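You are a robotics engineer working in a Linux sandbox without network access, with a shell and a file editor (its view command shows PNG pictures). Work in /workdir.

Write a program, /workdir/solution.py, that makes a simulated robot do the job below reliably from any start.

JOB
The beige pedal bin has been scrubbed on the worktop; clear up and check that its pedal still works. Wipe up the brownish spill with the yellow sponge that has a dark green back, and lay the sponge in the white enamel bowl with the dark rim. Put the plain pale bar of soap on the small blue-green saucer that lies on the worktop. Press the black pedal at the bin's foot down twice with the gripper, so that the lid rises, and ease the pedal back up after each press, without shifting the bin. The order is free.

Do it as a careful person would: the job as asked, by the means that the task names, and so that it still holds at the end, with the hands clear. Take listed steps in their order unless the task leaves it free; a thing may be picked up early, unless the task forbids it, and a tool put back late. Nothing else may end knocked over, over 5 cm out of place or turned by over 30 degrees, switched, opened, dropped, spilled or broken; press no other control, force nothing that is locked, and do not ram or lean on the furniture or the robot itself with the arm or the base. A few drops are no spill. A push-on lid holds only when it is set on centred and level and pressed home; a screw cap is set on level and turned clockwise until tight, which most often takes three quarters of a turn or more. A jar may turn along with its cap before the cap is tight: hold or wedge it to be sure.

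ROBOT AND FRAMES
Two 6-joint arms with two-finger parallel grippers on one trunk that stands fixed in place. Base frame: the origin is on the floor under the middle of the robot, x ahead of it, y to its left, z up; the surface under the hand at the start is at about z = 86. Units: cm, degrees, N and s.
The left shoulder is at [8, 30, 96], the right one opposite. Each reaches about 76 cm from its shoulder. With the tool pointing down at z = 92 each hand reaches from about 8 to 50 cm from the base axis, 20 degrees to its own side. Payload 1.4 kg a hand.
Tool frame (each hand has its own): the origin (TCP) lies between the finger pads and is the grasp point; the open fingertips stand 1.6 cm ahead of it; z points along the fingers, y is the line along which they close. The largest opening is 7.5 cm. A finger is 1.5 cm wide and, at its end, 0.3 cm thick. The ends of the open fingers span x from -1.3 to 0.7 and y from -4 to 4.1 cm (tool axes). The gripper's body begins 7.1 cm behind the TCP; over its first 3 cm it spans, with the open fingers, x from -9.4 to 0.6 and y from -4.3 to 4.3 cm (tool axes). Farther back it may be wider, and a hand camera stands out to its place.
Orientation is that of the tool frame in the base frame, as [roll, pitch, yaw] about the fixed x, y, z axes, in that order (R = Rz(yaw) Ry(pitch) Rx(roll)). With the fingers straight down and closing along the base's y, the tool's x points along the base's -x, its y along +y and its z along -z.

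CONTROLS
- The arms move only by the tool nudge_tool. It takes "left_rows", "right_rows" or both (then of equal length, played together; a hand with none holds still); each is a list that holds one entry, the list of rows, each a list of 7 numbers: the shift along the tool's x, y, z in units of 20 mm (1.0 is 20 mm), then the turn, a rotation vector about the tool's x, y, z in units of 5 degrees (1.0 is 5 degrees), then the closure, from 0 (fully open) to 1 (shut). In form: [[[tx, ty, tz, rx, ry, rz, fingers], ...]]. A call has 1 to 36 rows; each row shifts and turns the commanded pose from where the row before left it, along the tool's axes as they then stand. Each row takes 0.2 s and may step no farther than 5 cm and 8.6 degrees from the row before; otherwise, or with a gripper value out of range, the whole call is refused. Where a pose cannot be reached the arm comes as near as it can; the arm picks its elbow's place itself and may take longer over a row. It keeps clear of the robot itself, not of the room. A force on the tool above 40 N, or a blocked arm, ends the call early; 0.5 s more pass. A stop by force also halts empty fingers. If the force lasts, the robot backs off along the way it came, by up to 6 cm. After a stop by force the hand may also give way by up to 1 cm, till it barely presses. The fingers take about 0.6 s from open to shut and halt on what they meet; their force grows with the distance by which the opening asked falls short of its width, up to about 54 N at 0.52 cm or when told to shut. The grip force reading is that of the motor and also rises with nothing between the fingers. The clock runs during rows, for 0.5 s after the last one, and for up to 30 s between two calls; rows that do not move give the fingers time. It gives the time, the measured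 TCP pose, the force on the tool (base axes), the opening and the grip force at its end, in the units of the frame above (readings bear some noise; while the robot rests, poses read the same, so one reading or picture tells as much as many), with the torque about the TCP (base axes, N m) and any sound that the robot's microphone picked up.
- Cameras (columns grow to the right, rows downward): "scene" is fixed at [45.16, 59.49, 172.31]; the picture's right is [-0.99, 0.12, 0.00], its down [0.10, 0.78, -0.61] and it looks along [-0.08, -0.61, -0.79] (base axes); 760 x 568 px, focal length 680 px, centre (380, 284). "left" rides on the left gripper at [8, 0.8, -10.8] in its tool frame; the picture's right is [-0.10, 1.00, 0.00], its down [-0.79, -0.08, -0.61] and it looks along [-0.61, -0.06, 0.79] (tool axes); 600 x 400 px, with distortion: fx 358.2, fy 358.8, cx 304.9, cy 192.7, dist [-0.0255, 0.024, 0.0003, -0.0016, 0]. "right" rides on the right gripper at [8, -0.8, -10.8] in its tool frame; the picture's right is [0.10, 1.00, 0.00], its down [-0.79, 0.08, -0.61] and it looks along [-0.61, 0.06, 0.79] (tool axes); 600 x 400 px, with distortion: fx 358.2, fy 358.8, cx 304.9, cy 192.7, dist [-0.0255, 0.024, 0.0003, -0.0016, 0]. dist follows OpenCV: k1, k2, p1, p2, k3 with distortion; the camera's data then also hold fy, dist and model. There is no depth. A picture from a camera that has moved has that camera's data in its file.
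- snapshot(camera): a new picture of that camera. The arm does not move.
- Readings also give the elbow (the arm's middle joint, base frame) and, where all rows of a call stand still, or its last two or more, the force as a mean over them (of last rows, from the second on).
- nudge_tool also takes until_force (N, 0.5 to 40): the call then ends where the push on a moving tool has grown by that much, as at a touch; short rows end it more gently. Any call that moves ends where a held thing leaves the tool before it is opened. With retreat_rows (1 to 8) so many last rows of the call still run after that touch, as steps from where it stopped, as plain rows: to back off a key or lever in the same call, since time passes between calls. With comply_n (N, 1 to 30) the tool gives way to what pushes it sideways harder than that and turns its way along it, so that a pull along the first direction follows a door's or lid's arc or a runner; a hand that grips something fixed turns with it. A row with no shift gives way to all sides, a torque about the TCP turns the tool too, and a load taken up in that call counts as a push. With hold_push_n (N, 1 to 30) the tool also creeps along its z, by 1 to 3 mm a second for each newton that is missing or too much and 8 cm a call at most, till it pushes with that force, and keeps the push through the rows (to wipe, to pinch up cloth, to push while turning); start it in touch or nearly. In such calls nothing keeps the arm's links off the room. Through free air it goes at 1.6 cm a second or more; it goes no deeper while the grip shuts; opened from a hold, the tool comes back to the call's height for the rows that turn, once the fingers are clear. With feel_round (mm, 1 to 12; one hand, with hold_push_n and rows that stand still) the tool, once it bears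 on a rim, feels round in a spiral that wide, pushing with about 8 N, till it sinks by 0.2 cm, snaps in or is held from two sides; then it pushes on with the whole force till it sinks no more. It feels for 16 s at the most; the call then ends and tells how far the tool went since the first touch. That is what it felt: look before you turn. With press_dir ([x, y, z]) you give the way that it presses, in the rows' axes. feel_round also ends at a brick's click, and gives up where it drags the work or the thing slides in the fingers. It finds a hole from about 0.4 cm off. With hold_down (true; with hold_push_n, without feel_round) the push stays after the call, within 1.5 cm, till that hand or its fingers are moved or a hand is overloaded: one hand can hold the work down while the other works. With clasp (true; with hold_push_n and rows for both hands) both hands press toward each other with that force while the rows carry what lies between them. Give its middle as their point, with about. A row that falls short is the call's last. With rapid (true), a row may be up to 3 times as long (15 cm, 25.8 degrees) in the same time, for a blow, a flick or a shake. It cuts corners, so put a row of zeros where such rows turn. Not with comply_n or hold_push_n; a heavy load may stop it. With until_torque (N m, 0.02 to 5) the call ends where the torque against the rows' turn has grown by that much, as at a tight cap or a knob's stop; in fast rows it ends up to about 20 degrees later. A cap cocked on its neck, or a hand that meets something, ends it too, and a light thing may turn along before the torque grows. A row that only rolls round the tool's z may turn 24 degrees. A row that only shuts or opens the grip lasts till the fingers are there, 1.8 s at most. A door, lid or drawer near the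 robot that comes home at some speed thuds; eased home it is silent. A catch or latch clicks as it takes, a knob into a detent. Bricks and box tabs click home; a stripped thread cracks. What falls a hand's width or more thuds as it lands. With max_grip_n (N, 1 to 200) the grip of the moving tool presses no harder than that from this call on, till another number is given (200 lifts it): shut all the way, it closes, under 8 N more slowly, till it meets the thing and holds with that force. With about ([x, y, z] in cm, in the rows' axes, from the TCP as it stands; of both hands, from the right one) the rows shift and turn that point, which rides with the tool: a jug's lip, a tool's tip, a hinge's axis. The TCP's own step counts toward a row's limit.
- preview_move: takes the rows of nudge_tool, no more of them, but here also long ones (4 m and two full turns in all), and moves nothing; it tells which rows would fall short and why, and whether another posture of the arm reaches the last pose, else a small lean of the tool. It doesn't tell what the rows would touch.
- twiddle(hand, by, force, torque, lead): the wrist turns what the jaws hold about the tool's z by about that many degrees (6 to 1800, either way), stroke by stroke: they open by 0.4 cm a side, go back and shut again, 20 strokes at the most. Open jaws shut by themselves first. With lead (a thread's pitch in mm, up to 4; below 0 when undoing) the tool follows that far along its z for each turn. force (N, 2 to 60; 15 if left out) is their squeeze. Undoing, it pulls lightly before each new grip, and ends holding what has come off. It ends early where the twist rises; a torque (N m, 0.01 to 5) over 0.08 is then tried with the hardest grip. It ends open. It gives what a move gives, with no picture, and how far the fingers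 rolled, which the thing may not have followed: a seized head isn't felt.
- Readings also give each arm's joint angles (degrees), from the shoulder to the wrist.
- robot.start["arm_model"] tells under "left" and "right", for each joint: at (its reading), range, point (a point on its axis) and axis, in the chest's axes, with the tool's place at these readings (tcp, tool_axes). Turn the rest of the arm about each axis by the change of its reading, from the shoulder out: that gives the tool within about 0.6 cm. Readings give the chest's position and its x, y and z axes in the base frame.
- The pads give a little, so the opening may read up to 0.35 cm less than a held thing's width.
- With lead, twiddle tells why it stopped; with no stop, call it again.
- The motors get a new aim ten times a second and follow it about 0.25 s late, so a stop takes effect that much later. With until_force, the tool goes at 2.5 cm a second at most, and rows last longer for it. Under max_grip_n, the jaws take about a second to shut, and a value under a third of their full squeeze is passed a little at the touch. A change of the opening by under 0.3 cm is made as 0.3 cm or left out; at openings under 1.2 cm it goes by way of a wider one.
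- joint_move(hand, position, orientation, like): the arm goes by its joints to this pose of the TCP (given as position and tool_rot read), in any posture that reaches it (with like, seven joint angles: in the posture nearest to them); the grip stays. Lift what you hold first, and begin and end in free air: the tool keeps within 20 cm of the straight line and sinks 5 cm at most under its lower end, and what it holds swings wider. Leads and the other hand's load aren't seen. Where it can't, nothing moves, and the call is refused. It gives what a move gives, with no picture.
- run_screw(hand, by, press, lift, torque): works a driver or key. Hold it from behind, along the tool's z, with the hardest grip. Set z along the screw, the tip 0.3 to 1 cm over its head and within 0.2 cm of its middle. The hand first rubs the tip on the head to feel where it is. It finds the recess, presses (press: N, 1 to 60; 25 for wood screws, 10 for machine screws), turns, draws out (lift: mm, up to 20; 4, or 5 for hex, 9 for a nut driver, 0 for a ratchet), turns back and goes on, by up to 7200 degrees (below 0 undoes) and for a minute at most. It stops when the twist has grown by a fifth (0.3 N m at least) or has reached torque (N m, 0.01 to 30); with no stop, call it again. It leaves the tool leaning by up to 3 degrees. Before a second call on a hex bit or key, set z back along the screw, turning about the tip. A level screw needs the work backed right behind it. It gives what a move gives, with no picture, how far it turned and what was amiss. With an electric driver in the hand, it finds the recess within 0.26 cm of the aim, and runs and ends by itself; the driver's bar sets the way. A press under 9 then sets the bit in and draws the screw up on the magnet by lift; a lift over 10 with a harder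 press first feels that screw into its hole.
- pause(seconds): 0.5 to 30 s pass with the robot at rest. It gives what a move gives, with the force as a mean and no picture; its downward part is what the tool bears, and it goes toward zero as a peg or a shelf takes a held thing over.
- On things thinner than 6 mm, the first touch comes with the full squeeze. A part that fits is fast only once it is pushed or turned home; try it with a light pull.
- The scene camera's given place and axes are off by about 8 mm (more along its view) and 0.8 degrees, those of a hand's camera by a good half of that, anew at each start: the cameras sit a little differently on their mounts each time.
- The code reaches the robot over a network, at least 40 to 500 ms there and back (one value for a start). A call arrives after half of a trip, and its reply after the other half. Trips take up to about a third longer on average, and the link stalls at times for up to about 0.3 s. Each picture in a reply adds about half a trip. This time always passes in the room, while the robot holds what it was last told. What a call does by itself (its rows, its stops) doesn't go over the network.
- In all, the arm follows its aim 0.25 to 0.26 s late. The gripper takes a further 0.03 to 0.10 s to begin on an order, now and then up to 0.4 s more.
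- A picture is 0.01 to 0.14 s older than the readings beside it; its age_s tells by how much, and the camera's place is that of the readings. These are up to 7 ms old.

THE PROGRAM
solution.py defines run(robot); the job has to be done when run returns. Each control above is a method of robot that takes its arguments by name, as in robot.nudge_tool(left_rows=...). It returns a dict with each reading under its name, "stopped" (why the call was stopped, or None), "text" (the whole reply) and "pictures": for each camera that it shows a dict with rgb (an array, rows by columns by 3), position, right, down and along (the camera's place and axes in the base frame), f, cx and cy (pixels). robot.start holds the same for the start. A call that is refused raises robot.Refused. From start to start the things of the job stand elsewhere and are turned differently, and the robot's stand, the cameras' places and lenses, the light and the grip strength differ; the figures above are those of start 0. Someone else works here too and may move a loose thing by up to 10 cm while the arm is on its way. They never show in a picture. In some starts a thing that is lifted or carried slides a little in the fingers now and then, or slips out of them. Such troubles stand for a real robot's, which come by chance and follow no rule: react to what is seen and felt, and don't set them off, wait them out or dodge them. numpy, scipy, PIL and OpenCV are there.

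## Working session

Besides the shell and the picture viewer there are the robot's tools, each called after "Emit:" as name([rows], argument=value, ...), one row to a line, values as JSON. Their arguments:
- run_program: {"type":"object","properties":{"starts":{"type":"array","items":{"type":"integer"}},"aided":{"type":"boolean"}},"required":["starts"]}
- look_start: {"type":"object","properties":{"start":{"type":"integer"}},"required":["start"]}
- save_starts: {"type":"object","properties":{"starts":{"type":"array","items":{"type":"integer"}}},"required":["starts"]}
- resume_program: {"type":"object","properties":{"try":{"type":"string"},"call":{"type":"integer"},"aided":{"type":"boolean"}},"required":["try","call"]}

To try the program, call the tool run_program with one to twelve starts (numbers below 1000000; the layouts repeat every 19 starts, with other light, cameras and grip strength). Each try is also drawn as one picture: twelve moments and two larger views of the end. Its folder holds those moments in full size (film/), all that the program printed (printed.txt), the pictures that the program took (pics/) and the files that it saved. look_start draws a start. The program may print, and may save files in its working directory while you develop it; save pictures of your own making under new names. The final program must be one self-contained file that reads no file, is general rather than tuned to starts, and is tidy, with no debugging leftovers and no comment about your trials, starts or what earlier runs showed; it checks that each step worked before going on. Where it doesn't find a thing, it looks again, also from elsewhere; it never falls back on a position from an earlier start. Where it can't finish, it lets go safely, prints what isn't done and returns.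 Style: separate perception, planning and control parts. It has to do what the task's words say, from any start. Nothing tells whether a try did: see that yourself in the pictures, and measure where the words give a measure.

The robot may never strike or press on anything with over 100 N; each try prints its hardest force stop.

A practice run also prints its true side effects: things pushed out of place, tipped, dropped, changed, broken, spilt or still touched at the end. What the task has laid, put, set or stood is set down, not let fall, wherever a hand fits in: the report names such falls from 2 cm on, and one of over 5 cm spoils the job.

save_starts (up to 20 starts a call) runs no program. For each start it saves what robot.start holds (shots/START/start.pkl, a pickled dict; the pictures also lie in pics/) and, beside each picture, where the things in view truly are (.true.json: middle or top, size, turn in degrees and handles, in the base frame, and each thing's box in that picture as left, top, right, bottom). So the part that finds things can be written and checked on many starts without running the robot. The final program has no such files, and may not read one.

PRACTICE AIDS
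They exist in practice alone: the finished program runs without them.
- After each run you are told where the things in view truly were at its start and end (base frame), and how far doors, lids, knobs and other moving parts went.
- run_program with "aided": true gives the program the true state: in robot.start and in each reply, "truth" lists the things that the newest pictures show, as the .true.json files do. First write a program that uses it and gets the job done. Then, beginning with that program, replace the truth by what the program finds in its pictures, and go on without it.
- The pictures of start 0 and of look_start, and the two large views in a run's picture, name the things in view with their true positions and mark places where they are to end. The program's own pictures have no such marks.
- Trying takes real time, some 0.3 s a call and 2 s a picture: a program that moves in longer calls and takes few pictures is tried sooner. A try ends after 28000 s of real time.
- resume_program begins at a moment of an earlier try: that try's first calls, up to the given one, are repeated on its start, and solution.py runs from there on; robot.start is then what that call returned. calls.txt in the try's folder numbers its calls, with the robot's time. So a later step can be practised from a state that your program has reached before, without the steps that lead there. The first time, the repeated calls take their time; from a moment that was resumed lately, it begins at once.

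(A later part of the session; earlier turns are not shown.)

View /workdir/tmp/v1.png

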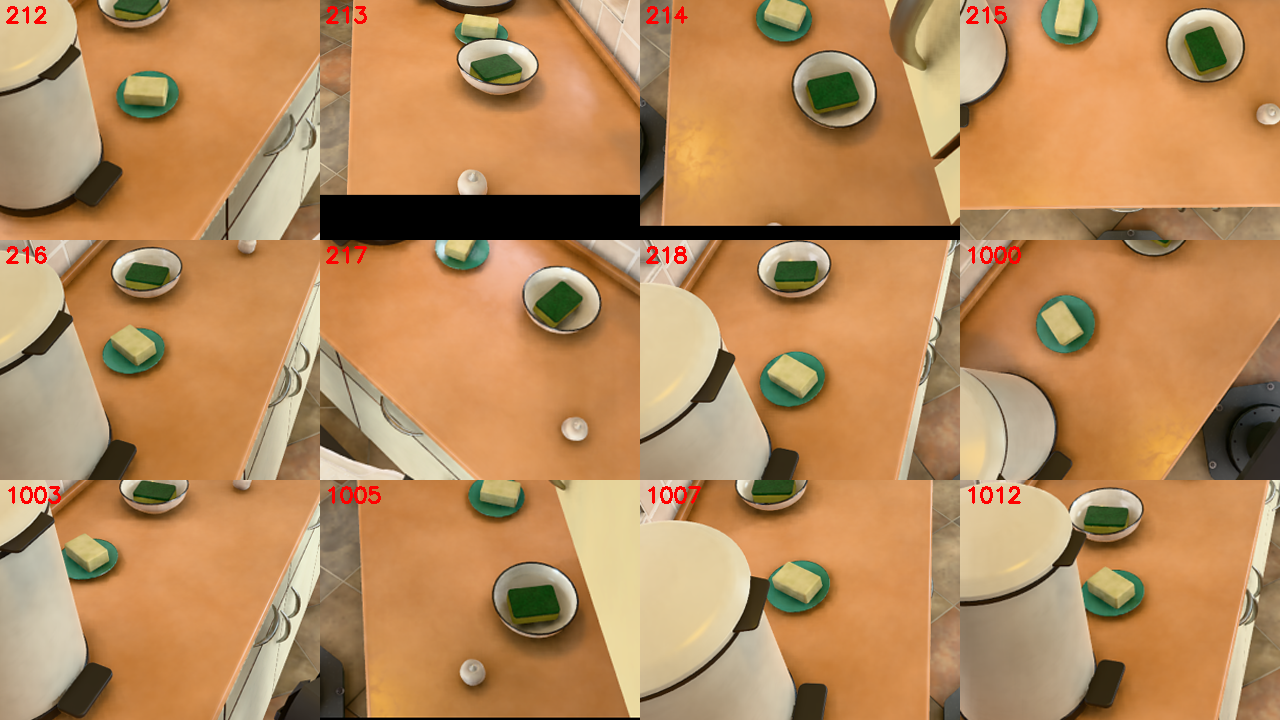

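View /workdir/runs/039_start215/film.png

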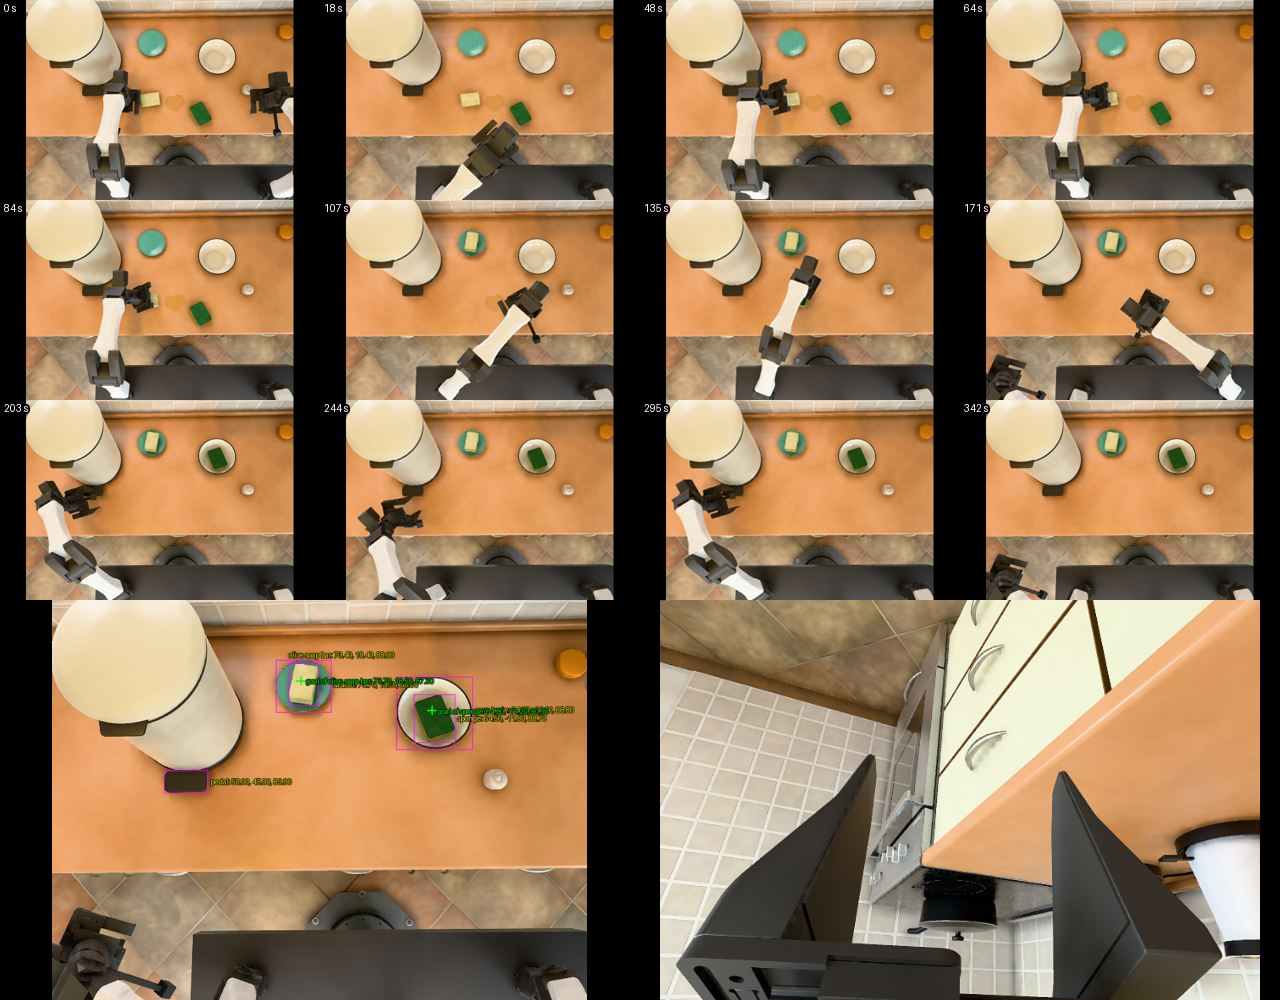

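```bash
cd /workdir; ls src tmp | head -100; wc -l solution.py src/*; cat build.sh
```

```text
src:
a_geometry.py
b_perception.py
c_planning.py
d_control.py
e_job.py
kin.py
kin0.py
p0.py
z_dev.py

tmp:
a.png
aims.py
all.sh
b.png
cal.py
cal2.py
col.py
crop.py
dump_tops.py
e1.py
e2.py
e3.py
e34.py
e35.py
e36.py
e37.py
e4.py
ed.py
ends.py
feat.pkl
final_037.py
lagv.py
lay.py
lays.py
ld.py
lg.sh
lm.py
m0.png
m1.png
m2.png
m3.png
m4.png
mk_ease.py
mont.py
mont2.py
moved.py
o.txt
o0
o0.txt
o1
o1.txt
p0.txt
p1.txt
rel.py
rp.py
show.py
slide.py
sp.py
src_v1
src_v2
src_v3
src_v4
src_v5
t17.py
t_balls.py
t_bowl.py
t_cl.py
t_cls.py
t_d1.py
t_d2.py
t_d3.py
t_d4.py
t_d5.py
t_d6.py
t_det.py
t_feat.py
t_feat2.py
t_hand.py
t_k.py
t_lid.py
t_lid2.py
t_mc.py
t_open.py
t_ov.py
t_ped.py
t_plan.py
t_pp.py
t_rej.py
t_s13.py
t_see.py
t_sl.py
t_sp.py
t_sp2.py
t_st.py
t_th.py
t_thud.py
t_thud2.py
t_tr.py
  1766 solution.py
   185 src/a_geometry.py
   710 src/b_perception.py
   339 src/c_planning.py
   149 src/d_control.py
   375 src/e_job.py
    40 src/kin.py
    54 src/kin0.py
    58 src/p0.py
    66 src/z_dev.py
  3742 total
#!/bin/bash
# build.sh [dev [experiment.py]]
cd /workdir
python3 - "$@" <<'P'
import sys,glob
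parts=[open(f).read().rstrip('\n') for f in sorted(glob.glob('src/[a-e]_*.py'))]
s='\n\n\n'.join(parts)+'\n'
if sys.argv[1:]: s+=open('src/z_dev.py').read()
if sys.argv[2:]: s+='\n'+open(sys.argv[2]).read()
open('solution.py','w').write(s); compile(s,'solution.py','exec')
P
```

```bash
cd /workdir; cat src/d_control.py
```

```text
# =============================================================================
# Control
# =============================================================================

FAST, CARRYING, GENTLE, EASING, CREEPING = 15.0, 9.0, 4.0, 0.4, 0.12       # cm a second
ROW_TIME, MOST_ROWS = 0.2, 36
GRIP_FORCE = {"soap": 35, "sponge": 6}
HELD_GAP = {"soap": (4.7, 6.2), "sponge": (1.0, 6.9)}


class Trouble(Exception):
    """A step didn't go as planned."""


class Arm:
    """One arm: its readings, the pose that it was last told to take, and what it holds."""

    def __init__(self, robot, hand):
        self.robot, self.hand = robot, hand
        self.closure = 0.0
        self.load, self.in_tool, self.taken_from = None, None, None
        self.read(robot.start)
        self.aim = self.reading

    def read(self, reply):
        self.reading = Pose.of([*reply[self.hand + "_position"], *reply[self.hand + "_tool_rot"]])
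        self.gap = reply[self.hand + "_finger_gap"]
        self.joints = list(reply[self.hand + "_joint angles"])

    @property
    def lag(self):
        """How far the tool stays above its aim; it grows as the tool bears on something."""
        return self.reading.p[2] - self.aim.p[2]

    def send(self, poses, leeway=3.5, **options):
        """Plays one row for each pose; the tool may end that far from the last one."""
        for first in range(0, len(poses), MOST_ROWS):
            line = [self.aim, *poses[first:first + MOST_ROWS]]
            steps = [a.inverse @ b for a, b in zip(line, line[1:])]
            rows = [[*(step.p / 2).tolist(), *(turn_vector(step.R) / 5).tolist(), self.closure] for step in steps]
            try:
                reply = self.robot.nudge_tool(**{self.hand + "_rows": [rows]}, **options)
            except self.robot.Refused as refusal:
                raise Trouble(f"a move was refused: {refusal}") from refusal
            give = self.reading.p - self.aim.p
            self.read(reply)
            fell_short = "out of reach" in reply["text"]        # the robot then aims at the nearest pose that it reaches
            self.aim = self.reading if reply["stopped"] else self.reading.shifted(-give) if fell_short else line[-1]
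            if self.load and ("left the tool" in reply["text"] or self.gap < HELD_GAP[self.load][0]):
                thing, self.load = self.load, None
                raise Trouble(f"the {thing} slipped out of the fingers")
            if reply["stopped"]:
                raise Trouble(f"the {self.hand} arm was stopped: {reply['stopped']}")
            if fell_short:
                break
        if np.linalg.norm(self.reading.twist_to(poses[-1]) * [1, 1, 1, 0.3, 0.3, 0.3]) > leeway:
            raise Trouble(f"the {self.hand} arm didn't get where it was sent")

    def realign(self):
        """Has the robot aim where the tool is, since after a stop its aim isn't known."""
        here = self.reading
        position, orientation = here.values.reshape(2, 3).tolist()
        with suppress(self.robot.Refused):
            self.read(self.robot.joint_move(hand=self.hand, position=position, orientation=orientation, like=self.joints))
            self.aim = here

    def follow(self, poses, speed, **options):
        """Leads the aim through poses, starting and ending softly."""
        line = [self.aim, *poses]
        twists = [a.twist_to(b) for a, b in zip(line, line[1:])]
        run = np.cumsum([0] + [max(np.linalg.norm(twist[:3]) / (speed * ROW_TIME), np.linalg.norm(twist[3:]) / 5.5, 1e-6) for twist in twists])
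        time = np.linspace(0, 1, int(np.ceil(run[-1])) + 1)[1:]
        marks = np.interp(run[-1] * time ** 2 * (3 - 2 * time), run, np.arange(len(run)))
        legs = np.minimum(marks.astype(int), len(twists) - 1)
        self.send([line[leg].twisted(twists[leg] * (mark - leg)) for mark, leg in zip(marks, legs)], **options)

    def step_to(self, goal, **options):
        """Moves the aim by what the reading lacks, which makes up for sag and friction."""
        self.follow([self.aim.twisted(self.reading.twist_to(goal))], GENTLE, **options)

    def grip(self, closure, force=200):
        self.closure = closure
        self.send([self.aim] * 3, leeway=np.inf, max_grip_n=force)

    def sink(self, depth, step=0.5, firmness=0.55, clear=-np.inf):
        """Goes on down till something bears the tool; tells whether anything did.

        Sticking joints feel like a light touch, so only a firm one counts on the part of the way that should be clear.
        """
        free, start = self.lag, self.reading.p[2]
        for _ in range(int(np.ceil(depth / step))):
            height = self.reading.p[2]
            self.follow([self.aim.shifted(-step * UP)], GENTLE)
            if height - self.reading.p[2] > 0.8 * step:
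                free = max(free, self.lag)
            if self.lag > free + (firmness if start - self.reading.p[2] > clear else 1.6):
                return True
        return False


class Treadle:
    """Works a pedal that a fingertip has just touched.

    The pedal pushes back the harder the higher it gets, more than a soft arm can
    hold, so it is let up by rocking the hand on the other finger, which stands
    on the worktop.
    """

    MOST_FORCE, ROCKING_FORCE = 21.0, 12.0

    def __init__(self, arm, tips, reading_at):
        self.arm, self.tips, self.reading_at = arm, tips, reading_at
        self.sag = reading_at(PEDAL_TOP, LOW_STEP).twist_to(arm.aim)
        self.top = arm.reading.carry(tips[0])

    @property
    def sunk(self):
        return self.top[2] - self.arm.reading.carry(self.tips[0])[2]

    def aim_at(self, height, step, force, propped=0.0):
        """The aim for a force of which a share goes through the prop."""
        posture = Posture(self.arm.hand, self.reading_at(height, step).twisted(self.sag))
        return posture.pressing(-force * UP, [1 - propped, propped] @ self.tips)

    def bear(self, *stance):
        self.arm.follow([self.aim_at(*stance)], GENTLE, leeway=np.inf)

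    def press(self):
        """Pushes harder till the pedal gives, then deeper till it meets its stop; tells whether it got there."""
        force, depth = 6.5, 0.0
        while force < self.MOST_FORCE and depth < PEDAL_TRAVEL + 1 and apart(self.arm.reading.carry(self.tips[0]), self.top) < 1.5:
            before = self.sunk
            if before > depth + 0.4 or before > PEDAL_TRAVEL - 0.2:
                depth += 0.5
            else:
                force += 1.5
            self.bear(PEDAL_TOP - depth, LOW_STEP, force)
            if self.sunk > PEDAL_TRAVEL - 0.2 and self.sunk - before < 0.2:
                return True
        return False

    def ease_up(self):
        """Sets the prop down and rocks the working finger up, at a creep where the lid comes home."""
        self.bear(LOW_STEP, LOW_STEP, self.ROCKING_FORCE, 0.6)
        slow = PEDAL_TOP - 1.0
        steps = np.r_[np.arange(LOW_STEP, slow, EASING * ROW_TIME), np.arange(slow, HIGH_STEP, CREEPING * ROW_TIME)]
        shares = np.interp(steps, [LOW_STEP, PEDAL_TOP], [0.6, 0.35])
        self.arm.send([self.aim_at(step, step, self.ROCKING_FORCE, share) for step, share in zip(steps, shares)], leeway=np.inf)
        self.bear(HIGH_STEP, HIGH_STEP, 0.0)
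```

```bash
cd /workdir; cat src/e_job.py
```

```text
# =============================================================================
# The job
# =============================================================================

SURVEY_SWINGS = (-45, -15, 20)          # toward the arm's own side
ATTEMPTS = 6
MOST_SLIDE = 1.4                        # a thing that has slid farther in the fingers is gripped anew


class Job:
    def __init__(self, robot):
        self.robot = robot
        self.arms = {hand: Arm(robot, hand) for hand in SIDE}
        self.world = World()
        self.belief = self.world.belief
        self.planner = Planner(self.world)
        self.sought = set(MODELS)       # things that pictures are searched for
        self.presses = 0

    # ---- Looking

    def look(self, camera):
        """Takes a picture; returns its view and the things that it shows."""
        picture = self.robot.snapshot(camera=camera)["pictures"][camera]
        view = self.world.open_view(camera, picture, self.arms)
        arm, seen = self.arms.get(camera), set()
        if arm and arm.load:
            shown, arm.in_tool = self.world.locate_load(view, arm.load, arm.in_tool)
            seen = {arm.load} if shown else set()
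        lying = self.sought - {arm.load for arm in self.arms.values()}
        return view, seen | self.world.recognise(view, [thing for thing in MODELS if thing in lying])

    def look_toward(self, point, hand):
        """Takes a picture of a place from high up."""
        arm = self.use(hand)
        self.travel(arm, survey_pose(hand, azimuth(point - arm_base(hand)), apart(point, arm_base(hand))))
        return self.look(hand)

    def glances(self, point, hand):
        """Pictures of a place from one side after another, each taken only when it is asked for."""
        yield self.look_toward(point, hand)
        yield self.look("scene")
        yield self.look_toward(point, other_hand(hand))

    def survey(self, shift=0):
        """Looks over the whole worktop with all three cameras; returns the top views."""
        for arm in self.arms.values():
            self.park(arm)
        views = [self.look("scene")[0]]
        for hand, swing in product(SIDE, SURVEY_SWINGS):
            self.travel(self.use(hand), survey_pose(hand, (swing + shift) * SIDE[hand]))
            views.append(self.look(hand)[0])
        tops = [self.world.top_view(view) for view in views]
        self.world.map_worktop(tops)
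        return tops

    def find(self, *things):
        """Makes sure that things are known, by looking again if need be."""
        for look in (lambda: self.look("scene"), self.survey, lambda: self.survey(-12)):
            if self.world.lost & set(things):
                look()
        missing = self.world.lost & set(things)
        if missing:
            raise Trouble(f"found no {' and no '.join(sorted(missing))}")

    # ---- Moving

    def tool(self, arm):
        return self.belief.true_pose(arm.hand, arm.reading)

    def space(self, arm):
        load = load_balls(arm.load, arm.in_tool) if arm.load else None
        return self.planner.space(arm.hand, gap=arm.gap, load=load, ignored=[arm.load])

    def follow(self, arm, poses, speed, **options):
        arm.follow([self.belief.reading_for(arm.hand, pose) for pose in poses], speed, **options)

    def travel(self, arm, goal):
        route = self.space(arm).route(self.tool(arm), goal)
        if route is None:
            raise Trouble(f"the {arm.hand} hand has no free way")
        self.follow(arm, route[1:], CARRYING if arm.load else FAST)

    def step_to(self, arm, goal, **options):
        arm.step_to(self.belief.reading_for(arm.hand, goal), **options)

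    def rise(self, arm, height, speed=GENTLE):
        """Goes up and back the way a hand comes down."""
        tool, space = self.tool(arm), self.space(arm)
        self.follow(arm, [space.over(tool, part * height) for part in (0.5, 1.0)], speed)

    def park(self, arm):
        if np.linalg.norm(self.tool(arm).p - park_pose(arm.hand).p) > 4:
            self.travel(arm, park_pose(arm.hand))

    def use(self, hand):
        """The arm of that name, with the other one out of its way."""
        self.park(self.arms[other_hand(hand)])
        return self.arms[hand]

    # ---- Handling

    def line_up(self, arm, grasp):
        """Brings the open fingers just over a thing; returns False if it has moved too far for this grasp."""
        thing = grasp.hold.thing
        self.travel(arm, self.space(arm).over(grasp.tool_at(self.belief.pose(thing)), LOOK_RISE))
        sighted = False
        for looks in range(5):
            before = self.belief.pose(thing)
            sighted |= thing in self.look(arm.hand)[1]
            if looks and not sighted:
                self.planner.shunned.add(grasp.hold)
                self.world.lost.add(thing)
            if thing in self.world.lost:
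                raise Trouble(f"the {thing} isn't where it was")
            pose = self.belief.pose(thing)
            if apart(before.p, pose.p) > 2.5 or abs(wrap(before.yaw - pose.yaw, 180)) > 15:
                self.rise(arm, 2.0)
                return False
            goal = backed(grasp.tool_at(pose), AIM_RISE)
            miss = self.tool(arm).twist_to(goal)
            if np.linalg.norm(miss[:3]) < 1.2 and abs(miss[:3] @ goal.R[:, 1]) < 0.35 and abs(miss[5]) < 3:
                break
            if miss[2] < -2:
                self.step_to(arm, backed(goal, 1.2))
            self.step_to(arm, goal)
        return True

    def pick(self, arm, grasp):
        """Takes up the thing over which the fingers are lined up."""
        thing = grasp.hold.thing
        pose = self.belief.pose(thing)
        goal = grasp.tool_at(pose)
        self.step_to(arm, backed(goal, 1.5))
        for _ in range(2):
            self.step_to(arm, goal)
            if self.tool(arm).p[2] < goal.p[2] + 0.7:
                break
        else:
            raise Trouble(f"the fingers didn't get down beside the {thing}")
        arm.grip(1.0, GRIP_FORCE[thing])
        if not HELD_GAP[thing][0] < arm.gap < HELD_GAP[thing][1]:
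            raise Trouble(f"the fingers shut to {arm.gap} cm and don't hold the {thing}")
        upright = Grasp(grasp.hold, grasp.bearing).tool_at(pose)
        miss = upright.inverse.carry(self.tool(arm).p) * [1, 0, 1]
        gripped = grasp.hold.in_thing.inverse.shifted(-miss)
        arm.load, arm.in_tool, arm.taken_from = thing, gripped, upright @ gripped
        self.world.handled.add(thing)
        self.world.lost.add(thing)
        self.rise(arm, AIM_RISE + SLIDE_ROOM)
        if thing not in self.look(arm.hand)[1] and not any(hold.thing == thing for hold in self.planner.shunned):
            self.planner.shunned.add(grasp.hold)
            raise Trouble(f"the {thing} isn't seen to sit well in the fingers")
        if np.linalg.norm(arm.in_tool.p - gripped.p) > MOST_SLIDE:
            raise Trouble(f"the {thing} slid in the fingers")

    def bring(self, arm, resting, rim=0.0):
        """Carries the load to above the pose at which it is to rest, and looks how it is held now."""
        above, _ = approach(arm.load, arm.in_tool, resting, rim)
        self.travel(arm, self.space(arm).over(above, SLIDE_ROOM))
        self.look(arm.hand)

    def lower(self, arm, resting, rim=0.0):
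        """Comes down with the load till it rests."""
        above, down = approach(arm.load, arm.in_tool, resting, rim)
        self.follow(arm, [above], GENTLE)
        self.step_to(arm, down.twisted(down.twist_to(above) * 1.2 / (above.p[2] - down.p[2])))
        if not arm.sink(4.5, clear=self.tool(arm).p[2] - down.p[2] - 0.4) and self.tool(arm).p[2] > down.p[2]:
            raise Trouble(f"the {arm.load} didn't come to rest")

    def let_go(self, arm):
        """Opens the fingers and backs off; what they held is expected right there."""
        thing, down = arm.load, self.tool(arm)
        if thing:
            pose = down @ arm.in_tool
            self.belief.reset(thing, [1.2, 1.2, 0.4, 4.0, 4.0, 10.0], Pose.flat(pose.p, pose.yaw, max(pose.p[2], TOP)).values)
            self.world.lost.discard(thing)
        arm.load = None
        arm.grip(0.0)
        self.rise(arm, LOOK_RISE)
        for _ in range(3):
            view, _ = self.look(arm.hand)
            if thing != "sponge" or not self.world.sponge_hangs_on(view, arm.in_tool):
                break
            self.follow(arm, [down], GENTLE)
            arm.sink(1.5)
            self.rise(arm, LOOK_RISE, FAST)

    def set_down(self, arm, resting):
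        self.bring(arm, resting)
        self.lower(arm, resting)
        self.let_go(arm)

    def take(self, thing, transfer):
        """Takes a thing in the hold that a transfer plan asks for, setting it down on the way if need be."""
        for _ in range(ATTEMPTS):
            plan = transfer()
            if not plan:
                self.world.lost.add(thing)
                raise Trouble(f"no hand can take the {thing} for this")
            grasp, stopover = plan
            arm = self.use(grasp.hold.hand)
            if self.line_up(arm, grasp):
                self.pick(arm, grasp)
                if stopover is None:
                    return arm, grasp.hold
                self.set_down(arm, stopover)
        raise Trouble(f"got no good hold of the {thing}")

    def lay(self, thing, target):
        """Lays a thing on the saucer or in the bowl; returns the hand that did it."""
        arm, hold = self.take(thing, lambda: self.planner.for_laying(thing, target))
        rim = MODELS[target].size[2]
        self.look("scene")
        for _ in range(3):
            before = self.belief.pose(target)
            plan = self.planner.placing(hold, target) or self.planner.placing(hold, target, ease=0.5)
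            if not plan:
                raise Trouble(f"the {target} is out of reach")
            self.bring(arm, plan[1], rim)
            self.look("scene")
            if target in self.world.lost:
                raise Trouble(f"the {target} isn't where it was")
            shift = (self.belief.pose(target).p - before.p) * [1, 1, 0]
            if np.linalg.norm(shift) < 1.0:
                break
        self.lower(arm, plan[1].shifted(shift), rim)
        self.let_go(arm)
        return arm.hand

    def recover(self):
        """Puts back what is still held and brings the hands up, after a step went wrong."""
        for arm in self.arms.values():
            arm.realign()
            with suppress(Trouble):
                if arm.load:
                    self.set_down(arm, arm.taken_from)
            with suppress(Trouble):
                if arm.load:
                    arm.sink(14.0, clear=self.tool(arm).carry(arm.in_tool.p)[2] - TOP - 0.4)
            with suppress(Trouble):
                if arm.closure or self.tool(arm).p[2] < TOP + LOOK_RISE:
                    self.let_go(arm)

    # ---- The steps

    def soap_on_saucer(self):
        soap, saucer = self.belief.pose("soap"), self.belief.pose("saucer")
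        return apart(soap.p, saucer.p) < 2.8 and soap.R[2, 2] > 0.97

    def put_soap_on_saucer(self):
        self.find("soap", "saucer")
        if not self.soap_on_saucer():
            glances = self.glances(self.belief.pose("saucer").p, self.lay("soap", "saucer"))
            if not any("soap" in seen and ("saucer" in seen or self.world.saucer_shows(view)) for view, seen in glances):
                self.world.lost.add("soap")
                raise Trouble("the soap isn't seen on the saucer")
        if not self.soap_on_saucer():
            raise Trouble("the soap lies off the saucer's middle")
        self.sought.remove("soap")

    def wipe(self, spill):
        """Draws the sponge over a spill and leaves it beside the place; returns the hand that did it."""
        arm, hold = self.take("sponge", lambda: self.planner.for_wiping(spill))
        plan = self.planner.strokes(hold, spill) or self.planner.strokes(hold, spill, ease=0.5)
        if not plan:
            raise Trouble("the spill is out of reach")
        self.bring(arm, plan[1][0])
        self.lower(arm, plan[1][0])
        first, *others = (pose @ arm.in_tool.inverse for pose in plan[1])
        depth = self.belief.reading_for(arm.hand, first).p[2] - arm.aim.p[2] + 0.1
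        for corner in (*others, first):
            self.follow(arm, [corner.shifted(-depth * UP)], GENTLE, leeway=8.0)
        arm.follow([arm.reading.shifted(0.3 * UP)], GENTLE, leeway=8.0)
        self.let_go(arm)
        return arm.hand

    def is_wiped(self, spill, hand):
        for view, _ in self.glances(spill.mean(axis=0), hand):
            stained, shown = self.world.leftovers(view, spill)
            if stained or shown > 0.7:
                break
        return not stained

    def wipe_spill(self):
        if not self.world.spills:
            self.world.find_spills(self.survey(-12))
        if not self.world.spills:
            raise Trouble("found no spill")
        for spill in list(self.world.spills):
            self.find("sponge")
            if not self.is_wiped(spill, self.wipe(spill)):
                raise Trouble("some of the spill is left")
            self.world.spills.pop(0)

    def sponge_in_bowl(self, hand):
        glances = self.glances(self.belief.pose("bowl").p, hand)
        return any("bowl" in seen and self.world.sponge_in_bowl(view) for view, seen in glances)

    def put_sponge_in_bowl(self):
        self.find("bowl")
        bowl = self.belief.pose("bowl").p
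        maybe_there = "sponge" in self.world.lost or apart(self.belief.pose("sponge").p, bowl) < BOWL_RADIUS
        if not (maybe_there and self.sponge_in_bowl(nearer_hand(bowl))):
            self.find("sponge")
            if not self.sponge_in_bowl(self.lay("sponge", "bowl")):
                self.world.lost.add("sponge")
                raise Trouble("the sponge isn't seen in the bowl")
        self.sought.remove("sponge")

    def press_once(self, arm, press):
        """Presses the pedal to its stop, watches the lid rise and eases the pedal up."""
        pedal = self.belief.pose("pedal")
        for height in (2.4, 1.4, 0.6):
            self.step_to(arm, press.tool_at(pedal, PEDAL_TOP + height))
        if not arm.sink(2.1, step=0.3, firmness=0.3):
            raise Trouble("the finger missed the pedal")
        shut, _ = self.look("scene")
        treadle = Treadle(arm, press.tips, lambda height, step: self.belief.reading_for(arm.hand, press.tool_at(pedal, height, step)))
        down = treadle.press()
        raised, _ = self.look("scene")
        treadle.ease_up()
        self.follow(arm, [press.tool_at(pedal, HIGH_STEP + 2, HIGH_STEP), press.tool_at(pedal, PEDAL_TOP + PRESS_RISE)], GENTLE)
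        if not down:
            raise Trouble("the pedal didn't go all the way down")
        if self.world.lid_moved(shut, raised) is False:
            raise Trouble("the lid didn't rise")
        self.presses += 1

    def press_pedal(self):
        self.find("pedal")
        press = self.planner.pedal_press()
        if press is None:
            raise Trouble("no hand reaches the pedal")
        arm = self.use(press.hand)
        self.travel(arm, press.tool_at(self.belief.pose("pedal"), PEDAL_TOP + PRESS_RISE))
        while self.presses < 2:
            self.look(arm.hand)
            self.press_once(arm, press)
        self.park(arm)

    def attempt(self, step):
        """Repeats a step till it works; returns what last went wrong if it never does."""
        for _ in range(ATTEMPTS):
            try:
                step()
                return None
            except Trouble as trouble:
                failure = trouble
                self.recover()
        return failure

    def get_ready(self):
        for arm in self.arms.values():
            if self.tool(arm).p[2] < TOP + LOOK_RISE:
                self.follow(arm, [self.space(arm).unfolded(self.tool(arm))], CARRYING)
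                self.rise(arm, TOP + 11.5 - self.tool(arm).p[2], CARRYING)
        self.world.find_spills(self.survey())

    def stand_clear(self):
        for arm in self.arms.values():
            self.park(arm)

    def run(self):
        steps = (("the look over the worktop", self.get_ready), ("putting the soap on the saucer", self.put_soap_on_saucer),
                 ("wiping up the spill", self.wipe_spill), ("laying the sponge in the bowl", self.put_sponge_in_bowl),
                 ("pressing the pedal twice", self.press_pedal), ("taking the hands away", self.stand_clear))
        for name, step in steps:
            failure = self.attempt(step)
            if failure:
                print(f"Not done: {name} ({failure}).")


def run(robot):
    Job(robot).run()
```

```bash
cd /workdir; sed -n '20,60p;130,216p' runs/039_start215/calls.txt | cut -c1-200; ls runs/039_start215; cat tmp/lg.sh; cat src/z_dev.py
```

```text
20 35.8 s snapshot
21 40.7 s nudge_tool
22 47.8 s nudge_tool
23 47.9 s snapshot
24 49.7 s nudge_tool
25 50.8 s nudge_tool
26 50.9 s snapshot
27 51.9 s nudge_tool
28 52.0 s snapshot
29 53.4 s nudge_tool
30 54.4 s nudge_tool
31 56.4 s nudge_tool
32 58.7 s nudge_tool
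33 58.8 s snapshot
34 59.8 s joint_move
35 60.8 s nudge_tool
36 61.0 s snapshot
37 62.4 s nudge_tool
38 63.6 s nudge_tool
39 64.4 s nudge_tool
40 65.2 s nudge_tool
41 66.0 s nudge_tool
42 66.8 s nudge_tool
43 68.7 s nudge_tool
44 71.3 s nudge_tool
45 71.4 s snapshot
46 72.4 s joint_move
47 74.0 s nudge_tool
48 74.1 s snapshot
49 75.7 s nudge_tool
50 76.9 s nudge_tool
51 77.1 s snapshot
52 78.5 s nudge_tool
53 79.7 s nudge_tool
54 81.5 s nudge_tool
55 83.7 s nudge_tool
56 83.8 s snapshot
57 84.2 s snapshot
58 88.1 s nudge_tool
59 88.2 s snapshot
60 88.6 s snapshot
130 189.5 s nudge_tool
131 189.6 s snapshot
132 194.2 s nudge_tool
133 197.3 s nudge_tool
134 197.4 s snapshot
135 198.5 s nudge_tool
136 199.6 s nudge_tool
137 200.6 s nudge_tool
138 201.4 s nudge_tool
139 202.2 s nudge_tool
140 203.0 s nudge_tool
141 203.1 s snapshot
142 204.9 s nudge_tool
143 205.7 s nudge_tool
144 206.5 s nudge_tool
145 207.3 s nudge_tool
146 208.2 s nudge_tool
147 209.0 s nudge_tool
148 209.8 s nudge_tool
149 210.7 s nudge_tool
150 211.6 s nudge_tool
151 212.4 s nudge_tool
152 212.5 s snapshot
153 213.9 s nudge_tool
154 221.8 s nudge_tool
155 229.6 s nudge_tool
156 237.3 s nudge_tool
157 239.6 s nudge_tool
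158 240.4 s joint_move
159 241.6 s nudge_tool
160 244.3 s nudge_tool
161 244.4 s snapshot
162 245.3 s joint_move
163 247.4 s nudge_tool
164 247.5 s snapshot
165 248.7 s nudge_tool
166 249.7 s nudge_tool
167 250.5 s nudge_tool
168 251.3 s nudge_tool
169 252.2 s nudge_tool
170 253.0 s nudge_tool
171 253.8 s nudge_tool
172 253.9 s snapshot
173 255.8 s nudge_tool
174 256.6 s nudge_tool
175 257.4 s nudge_tool
176 258.2 s nudge_tool
177 259.1 s nudge_tool
178 259.9 s nudge_tool
179 260.7 s nudge_tool
180 261.5 s nudge_tool
181 262.3 s nudge_tool
182 263.1 s nudge_tool
183 263.3 s snapshot
184 264.7 s nudge_tool
185 272.6 s nudge_tool
186 280.4 s nudge_tool
187 288.0 s nudge_tool
188 290.4 s nudge_tool
189 293.0 s nudge_tool
190 293.1 s snapshot
191 294.3 s nudge_tool
192 295.3 s nudge_tool
193 296.4 s nudge_tool
194 297.3 s nudge_tool
195 298.1 s nudge_tool
196 298.9 s nudge_tool
197 299.8 s nudge_tool
198 299.9 s snapshot
199 301.7 s nudge_tool
200 302.5 s nudge_tool
201 303.4 s nudge_tool
202 304.2 s nudge_tool
203 305.1 s nudge_tool
204 305.9 s nudge_tool
205 306.7 s nudge_tool
206 307.5 s nudge_tool
207 308.3 s nudge_tool
208 309.1 s nudge_tool
209 309.2 s snapshot
210 310.7 s nudge_tool
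211 318.5 s nudge_tool
212 326.3 s nudge_tool
213 333.9 s nudge_tool
214 336.4 s nudge_tool
215 339.2 s nudge_tool
216 342.2 s nudge_tool
calls.txt
film
film.png
pics
printed.txt
solution.py
#!/bin/bash
# lg.sh dir from to
sed 's/, /,/g' /workdir/runs/$1/log.txt | grep -v -E ' step_to| travel| rise| take_for|pick ->' | awk -v a=${2:-0} -v b=${3:-9999} '$1+0>=a && $1+0<=b' | sed 's/| err.*//' | cut -c1-${4:-200}


# ---- development only
import pickle, functools, traceback, time as _time
_NAMES={'pedal':'pedal','bowl':'corn basin','saucer':'saucer','sponge':'sponge','soap':'olive soap bar'}
_LOG=[]; _REC=[]; _JOB=[None]; _T=[0.0]; _N=[0]
def _log(*a): _LOG.append('%5.1f '%_T[0]+' '.join(map(str,a)))
def _r(x,n=1): return np.round(np.asarray(x,float),n).tolist()
class _Robot:
    def __init__(s,r): s._r=r; s.start=r.start; s.Refused=r.Refused; _REC.append(('start',{},r.start))
    def __getattr__(s,name):
        def call(**k):
            rep=getattr(s._r,name)(**k); _N[0]+=1; _T[0]=rep.get('time',_T[0]); _REC.append((name,k,rep))
            if name=='joint_move': _log(f'  #{_N[0]} joint_move',k['hand'],_r(k['position'],2),rep[k['hand']+'_position'],rep['text'][-80:].replace('\n',' '))
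            if name=='nudge_tool':
                h='left' if 'left_rows' in k else 'right'; a=_JOB[0].arms[h]; p=Pose.of([*rep[h+'_position'],*rep[h+'_tool_rot']])
                extra=[l for l in rep['text'].split('\n') if l and not l.startswith(('left','right','chest','time'))]
                q=a.aim
                for row in k[h+'_rows'][0]: q=q@Pose(np.array(row[:3])*2,turn(np.array(row[3:6])*5))
                _log(f'  #{_N[0]} {h[0]} n{len(k[h+"_rows"][0])}',_r(p.p,2),'lag',_r(q.twist_to(p)[:3],2),_r(q.twist_to(p)[3:]),'f',rep[h+'_ft_force'],'gap',rep[h+'_finger_gap'],rep[h+'_gripper_force'],extra or '')
            return rep
        return call
def _truth_errors(job):
    T={t['name']:t for t in _REC[-1][2].get('truth',[])}; o=''
    for n,k in _NAMES.items():
        if k in T and job.belief.pose(n): o+=f' {n}{_r((job.belief.pose(n).p-T[k]["centre"])[:2])}'
    return o
def _short(x):
    if isinstance(x,Pose): return f'{_r(x.p)}b{azimuth(x.R[:,1])-90:.0f}t{np.degrees(np.arccos(np.clip(-x.R[2,2],-1,1))):.0f}'
    if isinstance(x,Arm): return x.hand
    if isinstance(x,(Grasp,Hold,str,int,float,bool,set)) or x is None: return str(x)
    if isinstance(x,(tuple,list)): return '('+' '.join(_short(y) for y in x[:6])+')'
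    return '.'
def _wrap(cls,name):
    f=getattr(cls,name)
    @functools.wraps(f)
    def g(s,*a,**k):
        if name=='look':
            r=f(s,*a,**k); _log(f'#{_N[0]} look',a[0],sorted(r[1]),' '.join(f'{n}{_r(s.belief.pose(n).values[[0,1,2,5]])}' for n in sorted(r[1])),'| err' if 'truth' in _REC[-1][2] else '',_truth_errors(s)); return r
        _log(name,*map(_short,a))
        try: r=f(s,*a,**k)
        except Trouble as t:
            if not getattr(t,'logged',0): _log('TROUBLE',t); t.logged=1
            raise
        if r is not None: _log(name,'->',_short(r))
        return r
    setattr(cls,name,g)
for _n,_f in list(vars(Job).items()):
    if callable(_f) and _n not in ('__init__','tool','space','use','park','run','follow','attempt','soap_on_saucer','glances','take'): _wrap(Job,_n)
for _n in ('leftovers','sponge_in_bowl','sponge_hangs_on','lid_moved','find_spills','locate_load','vacant'):
    def _w(f,n):
        def g(s,*a):
            r=f(s,*a)
            if n=='find_spills': _log(n,[(_r(q.mean(0)[:2]),len(q)*CELL**2) for q in s.spills])
            elif n=='locate_load': _log(n,'slide',_r(np.linalg.norm(r[1].p-a[2].p)),r[0])
            elif n=='vacant': r and _log('VACANT',a[1])
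            else: _log(n,'=>',r)
            return r
        return g
    setattr(World,_n,_w(getattr(World,_n),_n))
def run(robot):
    job=_JOB[0]=Job(_Robot(robot)); t0=_time.process_time()
    try: (globals().get('experiment') or Job.run)(job)
    except Exception: print(traceback.format_exc()[-900:]); _log(traceback.format_exc())
    open('log.txt','w').write('\n'.join(_LOG)+'\n'); pickle.dump(_REC,open('rec.pkl','wb'))
    print('cpu %.0f'%(_time.process_time()-t0),'heard',[r['heard'] for _,_,r in _REC if r.get('heard')],[l[:100] for l in _LOG if 'TROUBLE' in l][:6])
```

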